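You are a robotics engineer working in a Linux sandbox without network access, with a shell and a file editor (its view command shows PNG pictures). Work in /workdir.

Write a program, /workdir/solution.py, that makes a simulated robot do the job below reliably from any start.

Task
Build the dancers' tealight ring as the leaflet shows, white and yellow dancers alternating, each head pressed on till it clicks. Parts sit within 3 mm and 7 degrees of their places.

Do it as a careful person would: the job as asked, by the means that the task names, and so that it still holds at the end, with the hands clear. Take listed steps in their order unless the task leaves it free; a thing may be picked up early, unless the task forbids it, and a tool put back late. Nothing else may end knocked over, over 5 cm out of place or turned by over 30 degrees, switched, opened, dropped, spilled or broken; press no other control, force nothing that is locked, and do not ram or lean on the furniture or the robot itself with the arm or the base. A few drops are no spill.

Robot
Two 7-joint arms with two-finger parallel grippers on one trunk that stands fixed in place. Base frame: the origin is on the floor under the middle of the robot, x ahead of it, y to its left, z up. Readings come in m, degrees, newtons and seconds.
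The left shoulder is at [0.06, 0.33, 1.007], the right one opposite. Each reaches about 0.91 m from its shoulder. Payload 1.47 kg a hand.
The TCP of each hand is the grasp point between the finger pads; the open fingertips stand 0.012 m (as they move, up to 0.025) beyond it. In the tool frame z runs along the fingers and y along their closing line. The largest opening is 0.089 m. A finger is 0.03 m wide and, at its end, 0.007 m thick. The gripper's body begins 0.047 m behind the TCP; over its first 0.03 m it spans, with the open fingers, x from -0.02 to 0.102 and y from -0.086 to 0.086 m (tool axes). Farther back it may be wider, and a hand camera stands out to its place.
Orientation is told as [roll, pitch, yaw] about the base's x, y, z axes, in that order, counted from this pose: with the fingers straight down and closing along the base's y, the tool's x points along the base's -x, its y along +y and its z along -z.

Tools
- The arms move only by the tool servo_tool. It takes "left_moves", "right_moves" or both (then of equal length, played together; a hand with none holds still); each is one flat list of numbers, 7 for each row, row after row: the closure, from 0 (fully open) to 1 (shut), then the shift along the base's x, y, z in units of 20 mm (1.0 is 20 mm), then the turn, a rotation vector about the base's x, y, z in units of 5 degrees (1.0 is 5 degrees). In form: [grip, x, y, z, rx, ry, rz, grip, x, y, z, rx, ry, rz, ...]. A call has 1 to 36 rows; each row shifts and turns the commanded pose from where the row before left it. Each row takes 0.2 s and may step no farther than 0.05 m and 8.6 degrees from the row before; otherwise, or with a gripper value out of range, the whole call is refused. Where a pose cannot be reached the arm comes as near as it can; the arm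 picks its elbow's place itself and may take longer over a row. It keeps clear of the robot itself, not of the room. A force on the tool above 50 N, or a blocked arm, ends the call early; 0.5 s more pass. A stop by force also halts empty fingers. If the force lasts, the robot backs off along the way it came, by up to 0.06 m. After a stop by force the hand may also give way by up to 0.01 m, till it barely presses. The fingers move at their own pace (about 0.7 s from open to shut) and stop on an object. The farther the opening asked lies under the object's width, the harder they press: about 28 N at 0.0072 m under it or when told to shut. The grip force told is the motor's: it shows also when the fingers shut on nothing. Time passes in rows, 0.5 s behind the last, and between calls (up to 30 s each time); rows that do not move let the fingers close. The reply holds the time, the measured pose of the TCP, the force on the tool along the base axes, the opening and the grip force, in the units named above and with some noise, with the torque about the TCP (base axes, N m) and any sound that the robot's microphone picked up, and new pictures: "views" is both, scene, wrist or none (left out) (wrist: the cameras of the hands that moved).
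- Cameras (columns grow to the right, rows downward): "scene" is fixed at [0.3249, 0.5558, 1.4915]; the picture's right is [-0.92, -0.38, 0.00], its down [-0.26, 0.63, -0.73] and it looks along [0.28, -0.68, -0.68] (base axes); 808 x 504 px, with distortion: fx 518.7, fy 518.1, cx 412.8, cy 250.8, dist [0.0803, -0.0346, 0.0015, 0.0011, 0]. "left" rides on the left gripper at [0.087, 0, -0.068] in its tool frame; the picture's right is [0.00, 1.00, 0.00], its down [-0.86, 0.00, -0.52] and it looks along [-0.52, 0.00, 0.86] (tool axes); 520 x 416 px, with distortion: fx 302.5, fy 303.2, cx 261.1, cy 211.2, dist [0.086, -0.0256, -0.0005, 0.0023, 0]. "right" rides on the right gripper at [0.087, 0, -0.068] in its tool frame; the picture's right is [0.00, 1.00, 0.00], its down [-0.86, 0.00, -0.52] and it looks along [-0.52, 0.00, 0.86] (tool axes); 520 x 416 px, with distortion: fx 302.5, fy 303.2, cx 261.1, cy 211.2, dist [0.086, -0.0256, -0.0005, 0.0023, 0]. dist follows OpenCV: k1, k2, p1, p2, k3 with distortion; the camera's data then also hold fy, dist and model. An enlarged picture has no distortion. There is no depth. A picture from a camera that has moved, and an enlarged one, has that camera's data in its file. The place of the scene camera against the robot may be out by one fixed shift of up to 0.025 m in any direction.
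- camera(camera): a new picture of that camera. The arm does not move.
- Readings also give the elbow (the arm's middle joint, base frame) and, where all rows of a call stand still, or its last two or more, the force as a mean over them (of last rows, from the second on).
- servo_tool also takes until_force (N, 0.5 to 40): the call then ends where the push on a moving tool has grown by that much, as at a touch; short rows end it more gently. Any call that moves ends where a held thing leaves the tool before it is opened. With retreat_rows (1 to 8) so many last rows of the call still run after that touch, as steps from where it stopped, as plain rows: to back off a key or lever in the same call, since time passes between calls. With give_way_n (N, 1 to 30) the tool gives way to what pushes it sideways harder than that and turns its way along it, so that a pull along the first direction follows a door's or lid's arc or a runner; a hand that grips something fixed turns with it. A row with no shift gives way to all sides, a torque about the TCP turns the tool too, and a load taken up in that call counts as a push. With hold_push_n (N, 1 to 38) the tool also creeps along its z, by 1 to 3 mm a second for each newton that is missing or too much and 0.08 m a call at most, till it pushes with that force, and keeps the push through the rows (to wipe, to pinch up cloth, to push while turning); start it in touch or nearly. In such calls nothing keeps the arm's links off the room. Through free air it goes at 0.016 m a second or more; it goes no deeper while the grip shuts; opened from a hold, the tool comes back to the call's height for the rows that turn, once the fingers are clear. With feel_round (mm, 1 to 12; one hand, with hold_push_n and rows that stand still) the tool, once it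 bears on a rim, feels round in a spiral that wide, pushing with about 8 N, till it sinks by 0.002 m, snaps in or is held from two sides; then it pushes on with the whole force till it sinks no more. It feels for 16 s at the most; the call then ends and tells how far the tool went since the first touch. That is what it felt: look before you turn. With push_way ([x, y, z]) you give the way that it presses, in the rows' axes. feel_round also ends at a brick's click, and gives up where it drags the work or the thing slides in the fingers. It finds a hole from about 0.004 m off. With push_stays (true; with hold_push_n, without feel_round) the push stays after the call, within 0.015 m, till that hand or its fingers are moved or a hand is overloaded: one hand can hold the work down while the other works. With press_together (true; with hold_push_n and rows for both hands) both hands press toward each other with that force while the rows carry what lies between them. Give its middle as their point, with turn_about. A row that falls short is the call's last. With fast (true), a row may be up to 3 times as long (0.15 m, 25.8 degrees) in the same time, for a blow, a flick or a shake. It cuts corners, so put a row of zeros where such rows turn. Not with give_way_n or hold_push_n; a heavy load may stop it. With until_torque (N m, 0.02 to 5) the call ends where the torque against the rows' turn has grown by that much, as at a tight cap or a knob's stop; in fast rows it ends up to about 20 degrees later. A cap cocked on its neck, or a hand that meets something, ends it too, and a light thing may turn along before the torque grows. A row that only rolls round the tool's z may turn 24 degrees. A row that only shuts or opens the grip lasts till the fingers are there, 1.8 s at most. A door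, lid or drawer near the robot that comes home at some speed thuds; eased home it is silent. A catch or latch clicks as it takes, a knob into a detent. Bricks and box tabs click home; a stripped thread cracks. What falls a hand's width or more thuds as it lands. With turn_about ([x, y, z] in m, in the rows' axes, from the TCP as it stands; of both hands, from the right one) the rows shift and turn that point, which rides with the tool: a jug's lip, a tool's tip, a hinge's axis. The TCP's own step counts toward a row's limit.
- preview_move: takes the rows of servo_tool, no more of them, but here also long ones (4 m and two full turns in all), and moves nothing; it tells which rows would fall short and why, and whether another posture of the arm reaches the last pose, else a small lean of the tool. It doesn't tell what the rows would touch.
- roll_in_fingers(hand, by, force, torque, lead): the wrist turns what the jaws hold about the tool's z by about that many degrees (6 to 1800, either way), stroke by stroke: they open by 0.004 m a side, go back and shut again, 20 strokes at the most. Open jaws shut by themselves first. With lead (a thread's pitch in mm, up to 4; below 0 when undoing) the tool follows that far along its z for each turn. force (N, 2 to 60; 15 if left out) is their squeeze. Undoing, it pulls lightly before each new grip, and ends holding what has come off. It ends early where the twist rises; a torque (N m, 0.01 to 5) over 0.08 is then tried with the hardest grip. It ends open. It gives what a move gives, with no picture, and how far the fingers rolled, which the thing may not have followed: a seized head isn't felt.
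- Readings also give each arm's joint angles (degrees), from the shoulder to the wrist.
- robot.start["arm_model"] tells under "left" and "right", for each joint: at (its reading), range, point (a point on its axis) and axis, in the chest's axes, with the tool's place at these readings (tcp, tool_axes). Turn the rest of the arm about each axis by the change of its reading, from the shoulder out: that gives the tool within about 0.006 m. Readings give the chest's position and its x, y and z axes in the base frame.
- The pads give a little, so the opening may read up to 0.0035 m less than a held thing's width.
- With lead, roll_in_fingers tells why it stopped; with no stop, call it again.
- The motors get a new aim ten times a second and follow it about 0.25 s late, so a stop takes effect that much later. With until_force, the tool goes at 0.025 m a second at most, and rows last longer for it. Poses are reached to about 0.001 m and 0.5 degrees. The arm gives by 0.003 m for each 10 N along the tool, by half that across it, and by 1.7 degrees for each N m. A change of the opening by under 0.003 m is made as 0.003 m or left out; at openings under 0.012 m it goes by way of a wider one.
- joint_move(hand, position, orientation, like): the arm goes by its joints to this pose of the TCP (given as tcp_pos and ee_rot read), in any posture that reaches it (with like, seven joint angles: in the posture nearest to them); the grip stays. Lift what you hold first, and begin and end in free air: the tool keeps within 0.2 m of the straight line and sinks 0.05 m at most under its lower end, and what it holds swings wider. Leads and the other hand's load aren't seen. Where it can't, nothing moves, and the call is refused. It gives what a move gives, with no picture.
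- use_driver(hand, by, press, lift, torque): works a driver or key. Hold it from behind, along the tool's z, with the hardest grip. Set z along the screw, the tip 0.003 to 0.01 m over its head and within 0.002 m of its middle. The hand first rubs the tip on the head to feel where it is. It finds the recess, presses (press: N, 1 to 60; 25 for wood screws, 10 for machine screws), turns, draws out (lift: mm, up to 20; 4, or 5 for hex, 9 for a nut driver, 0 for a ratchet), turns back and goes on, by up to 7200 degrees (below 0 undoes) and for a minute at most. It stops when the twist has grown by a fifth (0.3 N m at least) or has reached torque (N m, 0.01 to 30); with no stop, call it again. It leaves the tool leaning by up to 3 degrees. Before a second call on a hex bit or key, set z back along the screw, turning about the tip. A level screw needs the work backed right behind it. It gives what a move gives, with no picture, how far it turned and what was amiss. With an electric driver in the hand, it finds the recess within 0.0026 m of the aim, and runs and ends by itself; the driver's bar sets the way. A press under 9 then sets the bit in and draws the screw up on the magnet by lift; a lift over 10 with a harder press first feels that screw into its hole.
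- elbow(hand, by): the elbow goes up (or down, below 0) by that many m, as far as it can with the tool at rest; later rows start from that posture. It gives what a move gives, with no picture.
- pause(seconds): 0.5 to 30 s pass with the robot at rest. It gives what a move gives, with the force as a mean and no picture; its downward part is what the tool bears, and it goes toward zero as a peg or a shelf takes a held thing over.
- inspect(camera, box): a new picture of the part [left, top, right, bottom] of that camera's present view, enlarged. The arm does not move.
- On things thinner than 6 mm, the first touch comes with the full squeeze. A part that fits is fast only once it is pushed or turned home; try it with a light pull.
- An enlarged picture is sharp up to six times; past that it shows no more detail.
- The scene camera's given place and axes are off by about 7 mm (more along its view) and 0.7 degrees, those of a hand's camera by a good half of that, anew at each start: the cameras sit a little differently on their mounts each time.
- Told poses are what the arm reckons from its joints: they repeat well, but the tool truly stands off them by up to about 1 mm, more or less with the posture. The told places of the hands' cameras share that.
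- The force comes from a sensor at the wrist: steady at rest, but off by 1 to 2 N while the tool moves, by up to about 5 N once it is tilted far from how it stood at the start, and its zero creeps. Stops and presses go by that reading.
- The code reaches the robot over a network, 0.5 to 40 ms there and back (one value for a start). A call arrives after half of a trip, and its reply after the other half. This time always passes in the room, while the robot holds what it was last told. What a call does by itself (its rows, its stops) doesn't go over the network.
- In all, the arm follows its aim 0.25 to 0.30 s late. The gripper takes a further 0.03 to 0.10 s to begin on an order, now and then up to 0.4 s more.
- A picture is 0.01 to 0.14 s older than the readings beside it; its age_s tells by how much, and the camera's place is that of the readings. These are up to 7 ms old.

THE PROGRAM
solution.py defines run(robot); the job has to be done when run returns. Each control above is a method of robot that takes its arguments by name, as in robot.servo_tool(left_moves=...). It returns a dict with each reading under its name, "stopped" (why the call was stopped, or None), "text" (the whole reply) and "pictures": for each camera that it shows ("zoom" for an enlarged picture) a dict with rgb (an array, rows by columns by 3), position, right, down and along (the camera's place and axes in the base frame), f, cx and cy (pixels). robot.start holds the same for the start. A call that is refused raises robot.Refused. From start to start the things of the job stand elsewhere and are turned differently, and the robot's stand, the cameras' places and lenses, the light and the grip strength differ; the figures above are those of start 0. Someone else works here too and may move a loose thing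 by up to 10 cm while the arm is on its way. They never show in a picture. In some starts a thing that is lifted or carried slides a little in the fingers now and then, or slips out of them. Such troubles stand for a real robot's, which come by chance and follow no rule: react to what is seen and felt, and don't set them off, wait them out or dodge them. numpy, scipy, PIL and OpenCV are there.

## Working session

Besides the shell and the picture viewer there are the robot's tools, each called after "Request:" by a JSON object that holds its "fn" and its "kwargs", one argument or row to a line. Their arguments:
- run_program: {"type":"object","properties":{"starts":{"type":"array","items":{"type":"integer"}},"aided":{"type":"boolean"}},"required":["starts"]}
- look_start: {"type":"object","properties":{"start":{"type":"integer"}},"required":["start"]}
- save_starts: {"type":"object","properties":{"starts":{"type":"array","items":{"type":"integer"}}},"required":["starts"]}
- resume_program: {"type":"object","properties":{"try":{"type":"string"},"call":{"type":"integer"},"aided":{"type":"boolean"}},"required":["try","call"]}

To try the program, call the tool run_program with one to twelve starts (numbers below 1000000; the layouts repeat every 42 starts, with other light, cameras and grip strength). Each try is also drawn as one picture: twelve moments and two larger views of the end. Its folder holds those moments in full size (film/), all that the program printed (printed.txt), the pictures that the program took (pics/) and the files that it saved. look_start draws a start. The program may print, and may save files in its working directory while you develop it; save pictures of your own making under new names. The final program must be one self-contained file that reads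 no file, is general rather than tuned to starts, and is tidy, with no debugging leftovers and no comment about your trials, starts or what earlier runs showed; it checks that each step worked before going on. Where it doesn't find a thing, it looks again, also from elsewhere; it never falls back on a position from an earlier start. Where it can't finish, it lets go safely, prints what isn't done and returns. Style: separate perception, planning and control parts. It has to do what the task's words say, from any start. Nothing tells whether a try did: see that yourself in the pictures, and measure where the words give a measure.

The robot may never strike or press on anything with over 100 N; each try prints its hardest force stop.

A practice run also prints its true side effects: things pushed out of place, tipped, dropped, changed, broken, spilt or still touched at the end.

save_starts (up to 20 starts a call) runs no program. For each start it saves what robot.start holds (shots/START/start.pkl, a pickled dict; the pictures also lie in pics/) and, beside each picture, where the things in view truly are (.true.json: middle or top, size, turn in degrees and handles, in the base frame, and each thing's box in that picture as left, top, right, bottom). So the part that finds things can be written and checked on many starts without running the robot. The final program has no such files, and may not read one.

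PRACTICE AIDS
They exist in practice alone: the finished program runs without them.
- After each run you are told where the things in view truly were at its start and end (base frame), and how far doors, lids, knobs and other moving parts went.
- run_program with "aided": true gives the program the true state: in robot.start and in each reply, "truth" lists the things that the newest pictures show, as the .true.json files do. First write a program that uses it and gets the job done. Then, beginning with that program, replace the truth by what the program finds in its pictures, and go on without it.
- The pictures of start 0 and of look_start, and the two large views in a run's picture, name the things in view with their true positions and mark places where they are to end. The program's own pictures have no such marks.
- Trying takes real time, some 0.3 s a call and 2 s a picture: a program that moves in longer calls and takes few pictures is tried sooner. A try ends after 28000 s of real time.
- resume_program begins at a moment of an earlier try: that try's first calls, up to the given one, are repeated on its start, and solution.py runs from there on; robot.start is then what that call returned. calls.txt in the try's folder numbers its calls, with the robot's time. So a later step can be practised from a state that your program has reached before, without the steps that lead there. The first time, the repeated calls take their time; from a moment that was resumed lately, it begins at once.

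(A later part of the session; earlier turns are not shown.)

View /workdir/runs/039_start184/film.png

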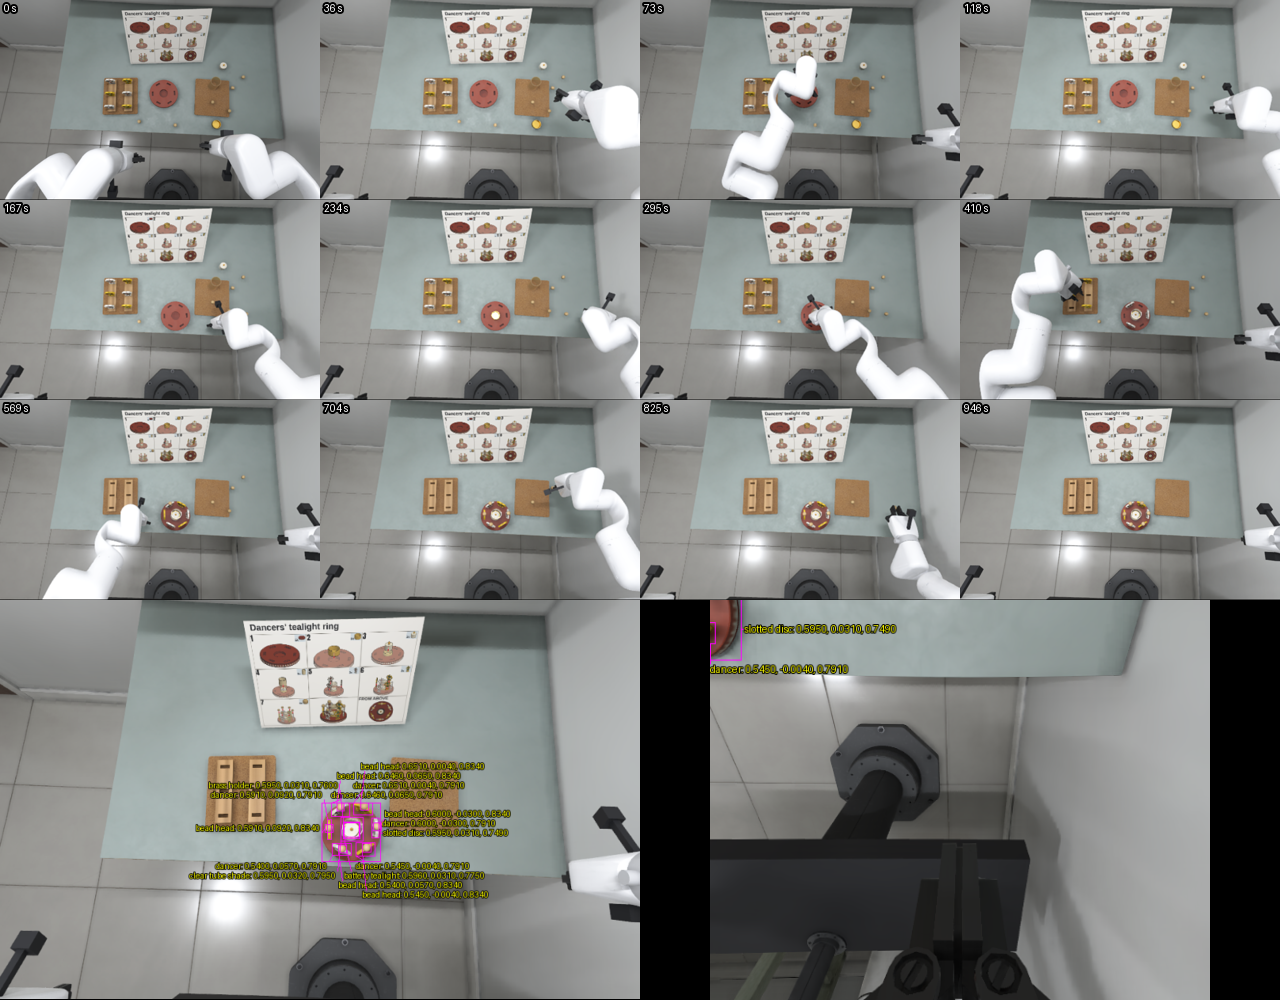

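```bash
cd /workdir && cat src/a_base.py src/b_shapes.py
```

```text
"""Builds the dancers' tealight ring with two arms, guided by the cameras on the hands.

The file has five parts: shapes, perception, planning, control and the job itself.
Lengths are in metres and, unless a name says otherwise, angles in degrees.
"""
import collections
import copy
import functools
import itertools

import cv2
import numpy as np
from scipy.optimize import least_squares
from scipy.spatial.transform import Rotation

MM = 0.001
X_AXIS, Y_AXIS, UP = np.eye(3)
FINGERS_DOWN = np.diag([-1.0, 1.0, -1.0])


class Trouble(Exception):
    """A step did not work out. shape names the kind of part, if any, that may have fallen."""

    def __init__(self, message, shape=None):
        super().__init__(message)
        self.shape = shape


class Refusal(Trouble):
    """The robot would not make a move, and nothing has moved."""


def unit(vector):
    vector = np.asarray(vector, float)
    return vector / np.maximum(np.linalg.norm(vector, axis=-1, keepdims=True), 1e-12)


def spin(vector):
    """The rotation matrix of a rotation vector given in radians."""
    return cv2.Rodrigues(np.asarray(vector, float))[0]


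def turn(axis, degrees):
    return spin(unit(axis) * np.radians(degrees))


def turn_between(start, end):
    """The rotation vector, in degrees, that takes one orientation to another."""
    return Rotation.from_matrix(end @ start.T).as_rotvec(degrees=True)


def swing_onto(start, end):
    """The shortest rotation that takes one direction to another."""
    axis = np.cross(start, end)
    if np.linalg.norm(axis) < 1e-9:
        return np.eye(3) if np.dot(start, end) > 0 else turn(square_to(start), 180)
    return spin(unit(axis) * np.arctan2(np.linalg.norm(axis), np.dot(start, end)))


def square_to(direction):
    return unit(np.cross(direction, X_AXIS if abs(direction[0]) < 0.7 else Y_AXIS))


def angle_between(a, b):
    return float(np.degrees(np.arccos(np.clip(unit(a) @ unit(b), -1, 1))))


def heading(degrees):
    radians = np.radians(degrees)
    return np.stack([np.cos(radians), np.sin(radians), np.zeros_like(radians)], axis=-1)


def bearing(vector):
    return float(np.degrees(np.arctan2(vector[1], vector[0])))


def wrap(degrees, period=360.0):
    return (degrees + period / 2) % period - period / 2


def at_height(point, z):
    return np.array([point[0], point[1], z], float)


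def apart(a, b):
    """The distance of two points as seen from above."""
    return float(np.hypot(a[0] - b[0], a[1] - b[1]))


class Pose:
    """A place and an orientation."""

    def __init__(self, pos=(0, 0, 0), rot=None):
        self.pos = np.array(pos, float)
        self.rot = np.eye(3) if rot is None else np.array(rot, float)

    def __matmul__(self, other):
        return Pose(self.pos + self.rot @ other.pos, self.rot @ other.rot)

    def inverse(self):
        return Pose(-self.rot.T @ self.pos, self.rot.T)

    def to_world(self, points):
        return np.asarray(points, float) @ self.rot.T + self.pos

    def to_local(self, points):
        return (np.asarray(points, float) - self.pos) @ self.rot

    def shifted(self, shift):
        return Pose(self.pos + shift, self.rot)

    def turned(self, rot, about):
        return Pose(about + rot @ (self.pos - about), rot @ self.rot)

    @property
    def axis(self):
        return self.rot[:, 2]


# ======================================================================================
# Shapes: the parts, the leaflet and the hand. A part's origin is the middle of its foot.
# ======================================================================================

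TABLE = 0.740
MAT, RAIL = TABLE + 8 * MM, TABLE + 18 * MM
CLUTTER = TABLE + 107 * MM


def ring(radius, z, count):
    """Points on a level circle, with its directions there."""
    angles = np.arange(count) * 360 / count
    return heading(angles) * radius + UP * z, heading(angles + 90)


def dotted(starts, ends, step):
    """Points spread on straight pieces, with the pieces' directions."""
    starts, ways = np.asarray(starts, float), np.subtract(ends, starts)
    counts = np.maximum(1, np.linalg.norm(ways, axis=1) // step).astype(int)
    piece = np.repeat(np.arange(len(starts)), counts)
    share = np.concatenate([(np.arange(count) + 0.5) / count for count in counts])
    return starts[piece] + share[:, None] * ways[piece], unit(ways)[piece]


def dotted_loop(corners, step):
    return dotted(corners, np.roll(corners, -1, axis=0), step)


def joined(pieces):
    return tuple(np.concatenate(column) for column in zip(*pieces))


def silhouette(vertices, eye, count):
    """The outline of a convex body as seen from the eye."""
    rays = vertices - eye
    ahead = unit(rays.mean(axis=0))
    right = square_to(ahead)
    flat = rays @ np.array([right, np.cross(ahead, right)]).T / (rays @ ahead)[:, None]
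    loop = cv2.convexHull(flat.astype(np.float32), returnPoints=False)[:, 0]
    loop = np.append(loop, loop[0])
    run = np.append(0, np.cumsum(np.linalg.norm(np.diff(flat[loop], axis=0), axis=1)))

    def at(shares):
        return np.stack([np.interp(shares % 1 * run[-1], run, column)
                         for column in vertices[loop].T], axis=1)

    shares = np.arange(count) / count
    return at(shares), unit(at(shares + 0.2 / count) - at(shares - 0.2 / count))


def lathe(profile, count):
    return np.concatenate([ring(radius * MM, z * MM, count)[0] for radius, z in profile])


def box_skin(low, high, step):
    """Points on the faces of a box."""
    sides = [np.linspace(a, b, int(np.ceil((b - a) / step)) + 1) for a, b in zip(low, high)]
    grid = np.stack(np.meshgrid(*sides, indexing="ij"), axis=-1).reshape(-1, 3)
    return grid[(np.isclose(grid, low) | np.isclose(grid, high)).any(axis=1)]


class Shape:
    """What the cameras and the planner need to know of a thing.

    edges(eye) gives the points and directions of the lines seen from a place. spots(eye)
    gives points of the thing's main colour and, if it has one, of its second. tints bounds
    these colours: the logarithms of red and of blue over green, less the table top's.
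    """

    def __init__(self, name, width, height, cloud, tints):
        self.name, self.width, self.height = name, width * MM, height * MM
        self.cloud, self.tints = cloud, np.array(tints, float).reshape(-1, 2, 2)
        self.middle = UP * self.height / 2
        self.bounds = np.array([cloud.min(axis=0) - 1e-6, cloud.max(axis=0) + 1e-6])

    def has_colour(self, tints, rank):
        return ((tints >= self.tints[rank, :, 0]) & (tints <= self.tints[rank, :, 1])).all(axis=-1)

    def hides(self, points, eye):
        """Which of the points the thing covers from the eye; all is in its own frame."""
        ways = unit(eye - points) + 1e-9
        walls = (self.bounds[:, None] - points) / ways
        first, last = np.maximum(walls.min(axis=0).max(axis=1), MM), walls.max(axis=0).min(axis=1)
        met = last > first
        steps = first[met, None] + (last - first)[met, None] * np.linspace(0, 1, 20) ** 1.5
        met[met] = self.contains(points[met, None] + ways[met, None] * steps[..., None]).any(axis=1)
        return met

    def contains(self, points):
        return np.hypot(points[..., 0], points[..., 1]) < self.width / 2

    def lying(self):
        """The attitudes in which the thing can be laid down, its top toward x."""
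        return [turn(Y_AXIS, 90)]

    def resting(self, rot):
        """The pose, turned so, on a floor at height zero with the middle over the origin."""
        return Pose(at_height(-rot @ self.middle, -(self.cloud @ rot[2]).min()), rot)


class Round(Shape):
    """A turned part, given in mm by its outline, the circles on its top and a tip on it."""

    def __init__(self, name, outline, circles, tints, spot_radius, tip=()):
        corners = np.array([(0, 0, 0), *((r, 0, z) for r, z in (*outline, *tip)),
                            (0, 0, (tip or outline)[-1][1])], float)
        dense = np.vstack([corners, dotted(corners[:-1], corners[1:], 2.0)[0]])
        cloud = np.concatenate([ring(r * MM, z * MM, max(1, int(3.2 * r)))[0] for r, _, z in dense])
        super().__init__(name, 2 * corners[:, 0].max(), outline[-1][1], cloud, tints)
        self.body = lathe(outline, 60)
        self.tip = lathe(tip, 16) if tip else None
        self.circles, self.spot_radius = circles, spot_radius * MM

    def edges(self, eye):
        pieces = [silhouette(self.body, eye, 56)]
        if eye[2] > self.height:
            pieces += [ring(radius * MM, z * MM, 36) for radius, z in self.circles]
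            if self.tip is not None:
                pieces.append(silhouette(self.tip, eye, 10))
        return joined(pieces)

    def spots(self, eye):
        ahead = unit(eye - self.middle)
        if self.tip is not None and ahead[2] > 0.4:
            return [ring(self.spot_radius, self.height, 8)[0], ring(MM, self.height + 7 * MM, 4)[0]]
        return [self.middle + ring(self.spot_radius, 0, 8)[0] @ swing_onto(UP, ahead).T]

    def standing(self):
        return [np.eye(3)]

    def leaning(self):
        return [turn(heading(way), 14) for way in range(0, 360, 45)]

    def toppled(self):
        lying = [turn(heading(yaw), 90) for yaw in range(0, 360, 15)]
        if self.tip is None:
            return lying + [turn(X_AXIS, 180)]
        return lying + [turn(heading(yaw), 137) for yaw in range(0, 360, 15)]


class Disc(Shape):
    SLOT_RADIUS, SLOT_LENGTH, SLOT_WIDTH = 61.1 * MM, 24.6 * MM, 8.55 * MM
    RECESS_RADIUS, DEPTH = 23.35 * MM, 10 * MM

    def __init__(self):
        outline = [(80, 0), (80, 18), *((radius, 18) for radius in range(78, 23, -2))]
        super().__init__("disc", 160, 18, lathe(outline, 240), [(0.45, 1.2), (-0.3, 0.05)])
        half = np.array([(1, 1, 0), (-1, 1, 0), (-1, -1, 0), (1, -1, 0)]) / 2
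        mouth = half * (self.SLOT_LENGTH, self.SLOT_WIDTH, 0) + UP * self.DEPTH
        self.lines = joined([ring(self.width / 2, self.height - MM, 72),
                             ring(self.RECESS_RADIUS, self.height, 30),
                             *(dotted_loop(self.slot(k).to_world(mouth), 2.7 * MM)
                               for k in range(6))])

    def slot(self, index):
        """The pose of a dancer that stands in this slot."""
        foot = at_height(heading(60.0 * index) * self.SLOT_RADIUS, self.height - self.DEPTH)
        return Pose(foot, turn(UP, 60.0 * index + 90))

    def edges(self, eye):
        return self.lines

    def spots(self, eye):
        return [ring(42 * MM, self.height, 12)[0]]

    def standing(self):
        return [turn(UP, yaw) for yaw in range(0, 60, 5)]


class Dancer(Shape):
    """A flat figure: x runs along its width, y through its thickness."""

    THICKNESS, SHOULDERS = 8 * MM, 76 * MM
    ELBOWS, FOOT = (25.9 * MM, 58.6 * MM), (16 * MM, 13 * MM)
    HALF_OUTLINE = [(12, 0), (12, 10), (16, 10), (16, 14), (8.1, 14), (8.9, 30), (15.8, 30),
                    (11, 39), (25.9, 58.6), (15.8, 76)]
    ARM_WINDOW = [(9.1, 41.8), (21.4, 58.8), (13.6, 72), (2.5, 53)]
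    LEG_WINDOW = [(4.1, 14), (4.9, 30), (-4.9, 30), (-4.1, 14)]
    HALF_BARS = [[(0, 3), (9.5, 3), (9.5, 12), (6.1, 14), (6.9, 31.5), (12.5, 31.5), (8.5, 40),
                  (23.6, 58.7), (14.7, 74.3), (0, 74.3)], [(8.5, 40), (0, 53), (12.5, 73)], [(0, 77), (0, 84)]]
    INLAYS = [[(9.6, 33.4), (0, 49), (-9.6, 33.4)], [(9.6, 72.6), (-9.6, 72.6), (0, 57)]]

    def __init__(self, name, tints):
        def mirrored(corners):
            return [(-x, z) for x, z in reversed(corners)]

        def in_space(corners):
            return np.array([(x, 0, z) for x, z in corners]) * MM

        outline = self.HALF_OUTLINE + mirrored(self.HALF_OUTLINE)
        cuts = [outline, self.ARM_WINDOW, mirrored(self.ARM_WINDOW), self.LEG_WINDOW]
        self.solid = np.zeros((400, 320), np.uint8)
        cv2.fillPoly(self.solid, [np.rint(np.array(cut) * 4 + (160, 40)).astype(np.int32)
                                  for cut in cuts], 1)
        self.solid = cv2.erode(self.solid, np.ones((3, 3), np.uint8))
        self.cut = joined([dotted_loop(in_space(cut), 4 * MM) for cut in cuts])
        self.inlay = joined([dotted_loop(in_space(inlay), 3 * MM) for inlay in self.INLAYS])
        self.face = tuple(column[::2] for column in joined([self.cut, self.inlay]))
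        self.bars = joined([dotted(in_space(bar[:-1]), in_space(bar[1:]), 6 * MM)
                            for half in self.HALF_BARS for bar in (half, mirrored(half))])[0]
        self.side = Y_AXIS * self.THICKNESS / 2
        corners = in_space(outline)
        self.across = dotted(corners - self.side, corners + self.side, 2.6 * MM)
        self.peg = lathe([(2.5, 76), (2.5, 84.5), (1.8, 86.3), (0.5, 87)], 16)
        rim = np.vstack([corners, dotted_loop(corners, 1.5 * MM)[0]])
        cloud = np.vstack([rim + share * self.side for share in (-1, -0.5, 0, 0.5, 1)] + [self.peg])
        super().__init__(name, 52, 87, cloud, tints)

    def edges(self, eye):
        near = self.side * np.sign(eye[1])
        pieces = [(self.cut[0] + near, self.cut[1]), (self.cut[0] - near, self.cut[1]), self.across]
        if abs(eye[1]) > 0.15 * np.linalg.norm(eye - self.middle):
            pieces.append((self.inlay[0] + near, self.inlay[1]))
        peg = silhouette(self.peg, eye, 14)
        points, ways = joined(pieces + [tuple(column[peg[0][:, 2] > 78 * MM] for column in peg)])
        seen = ~self.hides(points, eye)
        return points[seen], ways[seen]

    def contains(self, points):
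        return self.solid[(points[..., 2] / MM * 4 + 40.5).astype(int),
                          (points[..., 0] / MM * 4 + 160.5).astype(int)] > 0

    def spots(self, eye):
        upper = np.array([(6, 0, 75), (12, 0, 75), (17.5, 0, 69), (21, 0, 63)]) * MM
        near = self.side * np.sign(eye[1])
        body = np.vstack([upper, upper * (-1, 1, 1)]) + near / 2
        if abs(eye[1]) < 0.3 * np.linalg.norm(eye - self.middle):
            return [body]
        return [body, np.array([(0, 0, 68), (0, 0, 66), (0, 0, 40), (0, 0, 38)]) * MM + near]

    def standing(self):
        return [turn(UP, yaw) for yaw in range(0, 180, 10)]

    def lying(self):
        """Flat, and on the edge from foot to elbow."""
        return [turn(Y_AXIS, 90) @ turn(UP, 90), turn(Y_AXIS, bearing(np.subtract(self.ELBOWS, self.FOOT)))]


class Leaflet(Shape):
    """The stand's sloping sheet: y runs along its lower edge and x points behind it."""

    SHEET, LEAN = (0.42, 0.30), 30

    def __init__(self):
        width, length = self.SHEET
        rise = turn(Y_AXIS, self.LEAN) @ UP * length
        self.corners = np.array([Y_AXIS * width / 2 * side + rise * top
                                 for side, top in ((1, 0), (-1, 0), (-1, 1), (1, 1))])
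        across, up = np.meshgrid(np.arange(-width / 2, width / 2, 1.4 * MM), np.linspace(0, 1, 200))
        sheet = across.reshape(-1, 1) * Y_AXIS + up.reshape(-1, 1) * rise
        prop = sheet * (-1, 1, 1) + X_AXIS * 2 * rise[0]
        super().__init__("leaflet", width / MM, rise[2] / MM, np.vstack([sheet, prop]),
                         [(0.04, 0.2), (-0.1, 0.06)])
        self.lines = dotted_loop(self.corners, 12 * MM)

    def edges(self, eye):
        return self.lines

    def contains(self, points):
        return points[..., 2] < self.height * (1 - np.abs(points[..., 0] / self.corners[2, 0] - 1))

    def spots(self, eye):
        centre = self.corners.mean(axis=0)
        return [centre + 0.93 * (dotted_loop(self.corners, 50 * MM)[0] - centre)]

    def standing(self):
        return [turn(UP, yaw) for yaw in range(-45, 46, 3)]


DISC, LEAFLET = Disc(), Leaflet()
HOLDER = Round("holder", [(21.9, 0), (22.9, 1), (22.9, 23), (21.9, 24)], [(22.9, 23), (19.8, 22.8)],
               [(0.05, 0.8), (-2.5, -0.35)], 16)
TEALIGHT = Round("tealight", [(18.4, 0), (19, 0.7), (19, 27), (18.3, 27.6)], [(18.8, 27.3)],
                 [(0.035, 0.2), (-0.16, 0.04), (0.15, 0.8), (-2.0, -0.2)], 12,
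                 tip=[(2.5, 27.6), (4.35, 33.5), (0.4, 45)])
TUBE = Round("tube", [(26.5, 0), (26.5, 75)], [(26.5, 75), (24.3, 75)],
             [(0.04, 0.5), (-0.55, -0.07)], 21)
HEAD = Round("head", [(5.2, 0), (8, 2.2), (9.5, 5.4), (9.5, 13.6), (8, 16.8), (5.2, 19)], [],
             [(0.13, 0.34), (-0.42, -0.12)], 4)
WHITE = Dancer("white dancer", [(0.025, 0.19), (-0.15, 0.07), (0.2, 1.5), (-0.4, 0.1)])
YELLOW = Dancer("yellow dancer", [(0.05, 0.5), (-2.5, -0.45), (-1.5, 0.03), (-1.0, 0.1)])

# A seat: the part, its pose on the disc, how deep it goes in and the seat that guides it.
Seat = collections.namedtuple("Seat", "shape pose depth base")
RECESS = Seat(HOLDER, Pose(UP * 8 * MM), 10 * MM, None)
SLOTS = [Seat((WHITE, YELLOW)[k % 2], DISC.slot(k), 10 * MM, None) for k in (0, 2, 4, 1, 3, 5)]
PEGS = [Seat(HEAD, slot.pose.shifted(UP * Dancer.SHOULDERS), 11 * MM, slot) for slot in SLOTS]
SEATS = [RECESS, Seat(TEALIGHT, Pose(UP * 13 * MM), 19 * MM, RECESS),
         Seat(TUBE, Pose(UP * 18 * MM), 14 * MM, RECESS), *SLOTS, *PEGS]
RING_TOPS = [(18 * MM, DISC), (13 * MM, HOLDER), (32 * MM, HOLDER), (40.6 * MM, TEALIGHT)]


class Assembly(Disc):
    """The disc together with the parts at these seats."""

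    def __init__(self, seats):
        super().__init__()
        self.parts = [Thing(seat.shape, seat.pose) for seat in seats]

    def in_sight(self, points, eye, but=None):
        others = [part for part in self.parts if part is not but and part.shape is not TUBE]
        return (points[:, 2] > self.height - 2 * MM) & ~hidden(points, eye, others)

    def edges(self, eye):
        pieces = [tuple(column[self.in_sight(self.lines[0], eye)] for column in self.lines)]
        for part in self.parts:
            points, ways = part.shape.edges(part.pose.to_local(eye))
            points, ways = part.pose.to_world(points[::2]), ways[::2] @ part.pose.rot.T
            seen = self.in_sight(points, eye, but=part)
            pieces.append((points[seen], ways[seen]))
        return joined(pieces)

    def spots(self, eye):
        points = np.vstack([ring(radius * MM, self.height, 18)[0] for radius in (42, 73)])
        return [points[self.in_sight(points, eye)]]


def hidden(points, eye, things):
    """Which of the points any of the things covers from the eye."""
    covered = np.zeros(len(points), bool)
    for thing in things:
        covered |= thing.shape.hides(thing.pose.to_local(points), thing.pose.to_local(eye))
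    return covered


class Thing:
    """A shape at a pose; score tells how well the pictures bore it out."""

    def __init__(self, shape, pose, score=0.0):
        self.shape, self.pose, self.score = shape, pose, score

    @property
    def middle(self):
        return self.pose.to_world(self.shape.middle)

    @property
    def cloud(self):
        return self.pose.to_world(self.shape.cloud)

    @property
    def lean(self):
        return angle_between(self.pose.axis, UP)


WIDEST = 0.0888
CAMERA = Pose((0.087, 0, -0.068), np.array([(0, 1, 0), (-0.857, 0, -0.515), (-0.515, 0, 0.857)]).T)


def fingertips(opening):
    """How far the fingertips stand beyond the tool's point; they swing on 55 mm links."""
    return float(np.sqrt(0.055 ** 2 - (opening / 2 - 0.009) ** 2) - 0.030)


def way_out(tool):
    """The steepest direction in which the fingers can leave what lies between them."""
    return unit(UP - tool.rot[:, 1] * tool.rot[2, 1])


def finger_boxes(opening):
    """Boxes round both fingers and their links, in the tool's frame, each as two corners."""
    pad, tip = opening / 2 / MM, fingertips(opening) / MM
    boxes = [((-12, pad, tip - 3), (12, pad + 7, tip)),
             ((-16, pad, tip - 45), (16, pad + 7, tip - 3)),
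             ((-9, pad + 7, tip - 45), (9, pad + 14, tip - 8)),
             ((-16, pad, tip - 70), (16, pad + 23, tip - 40)),
             ((-12, 10, -75), (12, pad + 36, tip - 54)),
             ((-12, 10, -80), (12, 62 + 0.56 * pad, -38))]
    boxes = np.array(boxes) * MM
    return np.concatenate([boxes, np.sort(boxes * (1, -1, 1), axis=1)])


BODY_BOXES = np.array([((-31, -55, -150), (41, 55, -44)), ((-60, -24, -120), (-27, 24, -76)),
                       ((66, -28, -105), (106, 28, -58)), ((30, -12, -150), (90, 12, -90))]) * MM


@functools.lru_cache(maxsize=None)
def hand_points(opening):
    """Points on the hand's skin, in the tool's frame, and which of them are off the fingers."""
    boxes = finger_boxes(opening)
    slim = boxes[:, 1, 2] > 0
    fingers = np.vstack([box_skin(*box, 6 * MM) for box in boxes[slim]])
    body = np.vstack([box_skin(*box, 15 * MM) for box in (*boxes[~slim], *BODY_BOXES)])
    return np.vstack([fingers, body]), np.arange(len(fingers) + len(body)) >= len(fingers)
```

```bash
cd /workdir && cat src/g_control.py; sed -n 1,270p src/f_plan.py
```

```text
# ======================================================================================
# Control: one arm's moves, its grip and its camera.
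# ======================================================================================

class Arm:
    ROW_SHIFT, ROW_TURN = 0.02, 5.0
    HOMES = {"left": (0.27, 0.50, 1.13), "right": (0.48, -0.325, 1.13)}

    def __init__(self, robot, hand):
        self.robot, self.hand = robot, hand
        self.kinematics = Kinematics(robot.start, hand)
        home = Pose(self.HOMES[hand], level_tool(0, 0))
        self.home = Stand(home, self.kinematics.solve(home))
        self.eye = Eye()
        self.closure = 0.0
        self.held = None
        self.clicks = 0
        self.note(robot.start)
        self.lens = self.view(robot.start["pictures"][hand])

    def note(self, reply):
        rot = Rotation.from_euler("xyz", reply[f"{self.hand}_ee_rot"], degrees=True).as_matrix()
        self.pose = Pose(reply[f"{self.hand}_tcp_pos"], rot @ FINGERS_DOWN)
        self.angles = np.array(reply[f"{self.hand}_joint angles"], float)
        self.opening = float(np.clip(reply[f"{self.hand}_gripper_width"], 0, WIDEST))
        self.clicks += "snap" in str(reply.get("heard"))
        self.stop = reply.get("stopped") or ""

    def call(self, control, **arguments):
        try:
            reply = getattr(self.robot, control)(**arguments)
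        except self.robot.Refused as refusal:
            raise Refusal(f"the robot refused a move: {refusal}") from refusal
        self.note(reply)
        if self.held and ("left the tool" in self.stop or self.opening < self.held.width - 5 * MM):
            shape, self.held = self.held.part.shape, None
            raise Trouble(f"the {shape.name} slipped out of the fingers", shape)
        if "its limit" in self.stop or "blocked" in self.stop:
            raise Trouble(f"the {self.hand} hand met something")
        return reply

    def rows(self, count, shift=np.zeros(3), twist=np.zeros(3), rest=0, **options):
        row = [self.closure, *(shift / count / self.ROW_SHIFT), *(twist / count / self.ROW_TURN)]
        moves = [float(number) for number in row] * count + [self.closure, 0, 0, 0, 0, 0, 0] * rest
        self.call("servo_tool", views="none", **{f"{self.hand}_moves": moves}, **options)

    def line(self, goal, touch=None, pace=0.025):
        """Moves straight to a pose; tells whether a touch of that many newtons came first."""
        shift, twist = goal.pos - self.pose.pos, turn_between(self.pose.rot, goal.rot)
        count = int(min(35, max(np.linalg.norm(shift) / pace, np.linalg.norm(twist) / 6) + 1))
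        self.rows(count, shift, twist, rest=1, **({"until_force": touch} if touch else {}))
        return bool(self.stop)

    def misses(self, goal):
        return (float(np.linalg.norm(goal.pos - self.pose.pos)),
                float(np.linalg.norm(turn_between(self.pose.rot, goal.rot))))

    def move(self, goal, guarded=False, within=2.5 * MM):
        """Moves straight to a pose through what should be free air."""
        for _ in range(3):
            touched = self.line(goal, touch=8 if guarded else None)
            shift, twist = self.misses(goal)
            if shift < (3 * MM if touched else within) and twist < 1:
                return
            if touched:
                raise Trouble(f"the {self.hand} hand met something")
        if shift > 4 * MM or twist > 2:
            raise Trouble(f"the {self.hand} arm fell short")

    def swing(self, stand, halvings=3):
        """Goes to a stand by the joints; if the robot finds no way, by halves or by straight pieces."""
        angles = Rotation.from_matrix(stand.pose.rot @ FINGERS_DOWN).as_euler("xyz", degrees=True)
        try:
            for _ in range(2):
                self.call("joint_move", hand=self.hand, position=stand.pose.pos.tolist(),
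                          orientation=angles.tolist(), like=stand.angles.tolist())
                if "left the tool" not in self.stop:
                    break
        except Refusal:
            if not halvings:
                return self.move(stand.pose, within=6 * MM)
            halfway = (self.angles + stand.angles) / 2
            for stop in (Stand(self.kinematics.chain(halfway)[0], halfway), stand):
                self.swing(stop, halvings - 1)
        if self.misses(stand.pose)[0] > 0.01:
            raise Trouble(f"the {self.hand} arm fell short")

    def press(self, force, seconds, **options):
        """Bears down with a force, following whatever gives way."""
        self.rows(int(round(seconds / 0.2)), hold_push_n=force, push_way=[0, 0, -1], **options)

    def press_till_click(self):
        """Bears down ever harder and then eases off; tells whether a click was heard.

        The arm gives sideways under the push, which is made up for on the way.
        """
        spot, offset, clicks = self.pose.pos, np.zeros(3), self.clicks
        for force in (4, 10, 15, 19, 23, 27):
            drift = at_height(spot - self.pose.pos, 0)
            self.press(force, 1.0, shift=drift)
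            offset = offset + drift
            if self.clicks > clicks:
                break
        self.press(1, 1.2, shift=-offset)
        self.line(self.pose.shifted(UP * 0.015), pace=5 * MM)
        return self.clicks > clicks

    def wipe(self, shift, space):
        """Bears lightly on a thing and goes sideways, slowly enough to follow it down a step.

        It ends early where the fingertips have come down on what else the space holds.
        """
        pieces = int(np.linalg.norm(shift) / 0.012) + 1
        self.press(5, 1.6)
        for _ in range(pieces):
            self.press(5, 1.6, shift=shift / pieces)
            if space.room(self.pose.shifted(-UP * MM), 0.0) < 0:
                break
        self.line(self.pose.shifted(UP * 0.015), pace=5 * MM)

    def lower_and_open(self):
        """Lets go of a part once it bears on whatever is below it."""
        if self.held:
            drop = self.load().cloud[:, 2].min() - TABLE
            self.line(self.pose.shifted(-UP * drop), touch=3)
        self.open_to(self.opening + 0.012)

    def open_to(self, opening):
        self.held = None
        closure = float(np.clip(1 - opening / WIDEST, 0, 1))
        if abs(closure - self.closure) > 0.01:
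            self.closure = closure
            self.rows(2)

    def shut(self):
        self.closure = 1.0
        self.rows(2)

    def view(self, picture):
        return View(picture, self.eye, self.pose, self.opening)

    def look(self, point=None, size=None):
        """A picture; given a point and a size, one enlarged to show about that much round it."""
        if point is not None:
            lens = self.lens.from_hand(self.pose)
            whole = np.array(lens.free.shape[::-1])
            half = whole / 2 * max(size * lens.scale(point) / whole[1], 1 / 5)
            if half[0] < 0.4 * whole[0]:
                centre = np.clip(lens.project(point), half, whole - half)
                box = np.rint([centre - half, centre + half]).astype(int).ravel().tolist()
                return self.view(self.robot.inspect(camera=self.hand, box=box)["pictures"]["zoom"])
        return self.view(self.robot.camera(camera=self.hand)["pictures"][self.hand])

    def load(self):
        """The held part in the base frame."""
        return Thing(self.held.part.shape, self.pose @ self.held.part.pose)

    def grip(self):
        return Grip(self.held.part.pose.inverse(), self.held.width, 0)


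Held = collections.namedtuple("Held", "part width")


# ======================================================================================
# Planning: postures, free space, viewpoints, grips and places to put things.
# ======================================================================================

Stand = collections.namedtuple("Stand", "pose angles")
Grip = collections.namedtuple("Grip", "tool width cost")
Approach = collections.namedtuple("Approach", "part tool hover cost")
Transfer = collections.namedtuple("Transfer", "arm grip opening pick put cost")


class Kinematics:
    """One arm's joints. Postures keep the elbow up, where it stays away from the wall."""

    FREE = [0, 1, 3, 4, 5, 6]
    SPARE_REACH, SPARE_ANGLE = 8 * MM, 8
    HOUSING = 0.058

    def __init__(self, start, hand):
        model = start["arm_model"][hand]
        chest = Pose(start["chest position"], np.array(start["chest axes"]).T)
        self.rest, self.limits = np.array(model["at"]), np.array(model["range"])
        self.points = chest.to_world(model["point"])
        self.axes = unit(np.array(model["axis"]) @ chest.rot.T)
        self.tool = chest @ Pose(model["tcp"], np.array(model["tool_axes"]).T)
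        self.shoulder, elbow, wrist = self.points[[1, 3, 5]]
        self.span = np.linalg.norm(elbow - self.shoulder) + np.linalg.norm(wrist - elbow)
        offset = self.tool.to_local(wrist)
        self.wrist_back, self.wrist_aside = -offset[2], np.hypot(*offset[:2])

    def chain(self, angles):
        """The tool's pose and each joint's point and axis."""
        rot, pos = np.eye(3), np.zeros(3)
        points, axes = np.empty((2, 7, 3))
        for k, change in enumerate(np.radians(angles - self.rest)):
            points[k], axes[k] = rot @ self.points[k] + pos, rot @ self.axes[k]
            rot = rot @ spin(self.axes[k] * change)
            pos = points[k] - rot @ self.points[k]
        return Pose(pos, rot) @ self.tool, points, axes

    def links(self, angles):
        """The middles of balls that cover the arm; the elbow's housing stands out sideways."""
        _, points, axes = self.chain(angles)
        housing, points = points[3] - self.HOUSING * axes[3], points[[1, 3, 5, 6]]
        return np.vstack([housing, points[1:], dotted(points[:-1], points[1:], 0.06)[0]])

    def reach_left(self, pose):
        shoulder = pose.to_local(self.shoulder)
        return self.span - np.hypot(np.hypot(*shoulder[:2]) - self.wrist_aside,
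                                    shoulder[2] + self.wrist_back)

    def solve(self, pose):
        """The joint angles for a pose, or None."""
        if self.reach_left(pose) < self.SPARE_REACH:
            return None
        sense = np.sign(self.axes[0, 2])
        outward = bearing(pose.pos - self.wrist_back * pose.axis - self.shoulder)
        roll = wrap(outward - bearing(swing_onto(pose.axis, -UP) @ pose.rot[:, 0]))
        lean = np.degrees(np.arctan2(pose.axis @ heading(outward), -pose.axis[2]))
        angles = np.array([sense * outward, 10, 0, 100, 0, 70 - lean, sense * roll])
        for _ in range(30):
            tool, points, axes = self.chain(angles)
            miss = np.append(pose.pos - tool.pos, 0.3 * np.radians(turn_between(tool.rot, pose.rot)))
            if np.abs(miss).max() < 1e-4:
                angles[6] = wrap(angles[6])
                inside = np.abs(angles - self.limits.mean(axis=1)) < np.ptp(self.limits, axis=1) / 2 \
                    - self.SPARE_ANGLE
                return angles if inside.all() and abs(angles[4]) < 100 else None
            slopes = np.vstack([np.cross(axes, tool.pos - points).T, 0.3 * axes.T])[:, self.FREE]
            step = np.linalg.solve(slopes.T @ slopes + 1e-5 * np.eye(6), slopes.T @ miss)
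            angles[self.FREE] += np.degrees(step * min(1, 0.4 / np.abs(step).max()))
        return None


class Space:
    """A map of how high things stand, widened by several margins."""

    MARGINS = np.array([2, 4, 8, 12, 18]) * MM
    AMPLE = 2
    LINK_SIDE, LINK_BELOW = 0.085, 0.065

    def __init__(self, table, things, least_height=0.0):
        heights = np.maximum(table.ground, np.float32(least_height))
        for thing in things:
            cloud = thing.cloud
            np.maximum.at(heights, map_cells(cloud), cloud[:, 2].astype(np.float32))

        def widened(margin):
            return cv2.dilate(heights, np.ones((2 * round(margin / CELL) + 1,) * 2, np.uint8))

        self.heights = np.array([widened(margin) for margin in self.MARGINS])
        self.for_links = widened(self.LINK_SIDE)

    def room(self, tool, opening):
        """How well a hand clears everything: from AMPLE down to 0, or -1 if it touches."""
        points, bulky = hand_points(round(opening, 3))
        points = tool.to_world(points)
        rows, columns = map_cells(points)
        for level in range(self.AMPLE, -1, -1):
            if (points[:, 2] > self.heights[level + 2 * bulky, rows, columns] + 1.2 * MM).all():
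                return level
        return -1

    def clears(self, points):
        return bool((points[:, 2] > self.heights[self.AMPLE][map_cells(points)]).all())

    def clears_links(self, links):
        return bool((links[:, 2] - self.LINK_BELOW > self.for_links[map_cells(links)]).all())


class Airway:
    """Where an arm may swing about freely: above all loose things, off leaflet, wall and robot."""

    SIGHT = turn(Y_AXIS, 9) @ CAMERA.axis

    def __init__(self, arm, space, other_links, opening, load=None):
        self.kinematics, self.space, self.other_links = arm.kinematics, space, other_links
        self.now, self.home, self.opening = arm.angles, arm.home.angles, opening
        self.load = np.empty((0, 3)) if load is None else load.cloud[::7]

    def allows(self, tool, angles, level=Space.AMPLE):
        links = self.kinematics.links(angles)
        gaps = np.linalg.norm(np.vstack([links, tool.pos])[:, None] - self.other_links, axis=2)
        return (self.space.room(tool, self.opening) >= level and self.space.clears_links(links)
                and self.space.clears(tool.to_world(self.load)) and gaps.min() > 0.18 + 0.01 * level)

    def stand(self, tool):
        """The tool's pose with its posture, if the arm may be there and can get there from its rest."""
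        angles = self.kinematics.solve(tool)
        if angles is not None and self.allows(tool, angles) and self.way(self.home, angles):
            return Stand(tool, angles)
        return None

    def is_open(self, start, end, level):
        count = int(np.abs(end - start)[:6].max() / 2.5 + abs(end - start)[6] / 12) + 3
        return all(self.allows(self.kinematics.chain(angles)[0], angles, level)
                   for angles in np.linspace(start, end, count)[1:-1])

    def way(self, start, end, level=1):
        """Postures that lead from one to another, drawn up toward the rest as far as need be; or None."""
        folding = np.array([0, 1, 1, 1, 1, 1, 0])
        for share in (0, 0.12, 0.3, 0.6, 1):
            first, last = (angles + share * folding * (self.home - angles) for angles in (start, end))
            for stops in ([(first + last) / 2], [first, last]) if share else ([],):
                way = [start, *stops, end]
                if all(self.is_open(a, b, level) for a, b in zip(way, way[1:])):
                    return way
        return None

    def route(self, goal):
        """Stands that lead to the goal, by way of the arm's rest if there is no nearer way."""
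        for level, stops in itertools.product((1, 0), ([], [self.home])):
            ends = [self.now, *stops, goal.angles]
            ways = [self.way(start, end, level) for start, end in zip(ends, ends[1:])]
            if all(ways):
                return [stand for way in ways for a, b in zip(way, way[1:]) for stand in self.stages(a, b)]
        raise Trouble("there is no free way for the arm")

    def stages(self, start, end):
        """The stands along a way; close together for a slanting hand, so that the robot keeps to it."""
        slant = max(angle_between(self.kinematics.chain(angles)[0].axis, -UP) for angles in (start, end))
        count = int(np.abs(end - start).max() / 70) + 1 if slant > 20 else 1
        return [Stand(self.kinematics.chain(stop)[0], stop) for stop in np.linspace(start, end, count + 1)[1:]]

    def lift(self, tool):
        """How far the hand must rise for itself and its load to be well above all loose things."""
        points = np.vstack([hand_points(round(self.opening, 3))[0], self.load])
        return CLUTTER + 14 * MM - tool.to_world(points)[:, 2].min()

    def hover(self, tool):
        """A stand above a working pose, drawn in a little if the arm is too short."""
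        above = tool.shifted(UP * max(self.lift(tool), 0.01))
        inward = unit(at_height(self.kinematics.shoulder - tool.pos, 0))
        stands = (self.stand(above.shifted(inward * pull * MM)) for pull in (0, 10, 20, 30))
        return next((stand for stand in stands if stand), None)

    def aimed(self, point, rots, distance):
        """The first stand, of the hand turned in these ways, that has a point in clear view."""
        stands = (self.stand(Pose(point - rot @ (CAMERA.pos + self.SIGHT * distance), rot))
                  for rot in rots)
        return next((stand for stand in stands if stand), None)

    def viewpoint(self, point, way, distance):
        """A stand from which the camera sees a point from the given direction."""
        rot = swing_onto(FINGERS_DOWN @ self.SIGHT, -way) @ FINGERS_DOWN
        rots = sorted((turn(way, roll) @ rot for roll in range(0, 360, 20)), key=lambda rot: rot[2, 2])
        return self.aimed(point, [rot for rot in rots if rot[2, 2] < -0.45], distance)

    def effort(self, stand, after=None):
        change = stand.angles - (after.angles if after else self.now)
        return float(np.abs(change * (1, 1, 1, 1, 1, 0.7, 0.3)).max())


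def level_tool(side, pitch):
    """The hand pointing down with its camera to one side, then pitched to raise the camera."""
    return turn(UP, side - 180) @ turn(Y_AXIS, pitch) @ FINGERS_DOWN


def edge_grips():
    """Ways to hold a dancer by its edges; if it lies, with the fingers' foremost corners."""
    elbow, elbow_height = Dancer.ELBOWS
    result = []
    for pitch in (0, 15, -15):
        rot = level_tool(90, pitch)
        on_pads = UP * (fingertips(2 * elbow) - 1.5 * MM)
        result.append(Grip(Pose(UP * (elbow_height - 6 * MM) - rot @ on_pads, rot), 2 * elbow, 30))
    for (rank, (half, height)), short, pitch, sense in itertools.product(
            enumerate((Dancer.ELBOWS, Dancer.FOOT)), (1.6, 3.2), (30, 40, 50, 60, 75, 90, 110, 130), (1, -1)):
        rot = level_tool(90, sense * pitch)
        points, bulky = hand_points(round(2 * half, 3))
        points, toward = points[~bulky] @ rot.T, np.sign(rot[1, 2])
        depths = toward * points[:, 1]
        corner = points[depths > depths.max() - 4 * MM, 2].mean()
        pos = UP * (height - corner) + Y_AXIS * toward * (Dancer.THICKNESS / 2 - short * MM - depths.max())
        result.append(Grip(Pose(pos, rot), 2 * half, 15 + 30 * rank + 10 * short + 0.3 * abs(pitch - 60)))
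    return result


def end_grips(shape):
    """Ways to hold a lying round part by its ends, or a head aslant, which serve only to move it."""
    width, result = shape.height + MM, []
    sides = (45, 90, 135, 225, 270, 315) if shape is HEAD else (90, 270)
    for side, (pitch, aside) in itertools.product(sides, ((0, 0), (30, 4), (45, 6))):
        rot = turn(Y_AXIS, 90) @ level_tool(side, pitch)
        on_pads = np.array([-aside * MM, 0, fingertips(width) + shape.width / 2 - 13.5 * MM])
        result.append(Grip(Pose(shape.middle - rot @ on_pads, rot), width, 60 + side % 90 + aside))
    return result


@functools.lru_cache(maxsize=None)
def grips(shape):
    """Ways to hold a part across its axis or by its faces, the surest first.

    Each names a point on the axis, how far behind the fingertips it lies on the pads and its
    cost, then how far off their middle, and the hand's pitch. The disc is held between rim and recess.
    """
    if shape is DISC:
        width = 61 * MM
        return [Grip(Pose((0, 49 * MM, 10.5 * MM + fingertips(width)), FINGERS_DOWN), width, 0)]
    width = Dancer.THICKNESS if isinstance(shape, Dancer) else shape.width
    spots, asides, pitches = {
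        HEAD: ([(9.5, 6.5, 0), (9.5, 4, 10), (7, 4, 20), (12, 4, 30)], (0, 5, 8), (0, 15, 30, 45, 55, 60, 65)),
        HOLDER: ([(18, 6, 0), (12, 6, 10)], (0, 6), (0, 15, 30, 45, 55, 65, 90)),
        TEALIGHT: ([(20, 5, 0), (14, 6, 10)], (0, 6), (0, 15, 30, 45, 55, 65, 90)),
        TUBE: ([(60, 14, 0), (45, 14, 10), (55, 6, 40)], (0,), (0, 15, 30, 45, 55, 65, 90)),
    }.get(shape, ([(66, 9, 0), (71, 5, 40)], (0,), (0, 12, 24, 45, 60, 80, 100, 120)))
    asides, pitches = ({sign * size for size in sizes for sign in (1, -1)} for sizes in (asides, pitches))
    result = edge_grips() if isinstance(shape, Dancer) else []
    for (height, depth, cost), aside, pitch in itertools.product(spots, asides, pitches):
        rot = level_tool(180, pitch)
        on_pads = np.array([aside * MM, 0, fingertips(width) - depth * MM])
        result.append(Grip(Pose(UP * height * MM - rot @ on_pads, rot), width,
                           cost + 2 * abs(aside) + 0.1 * abs(pitch)))
    if isinstance(shape, Round):
        result += [grip._replace(tool=grip.tool.turned(turn(X_AXIS, 180), shape.middle)) for grip in result]
        result += end_grips(shape) if shape.tip is None else []
    return sorted(result, key=lambda grip: grip.cost)


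def touches():
    """Ways to bear on a point with the shut fingertips; a slanting hand may catch in a gap, so it comes last."""
    result = []
    for pitch in (0, 15, -15, 30, -30, 45):
        rot = level_tool(180, pitch)
        points = hand_points(0.0)[0] @ rot.T
        lowest = points[points[:, 2] < points[:, 2].min() + 0.1 * MM].mean(axis=0)
        result.append(Grip(Pose(-lowest, rot), 0.0, 0))
    return result
```

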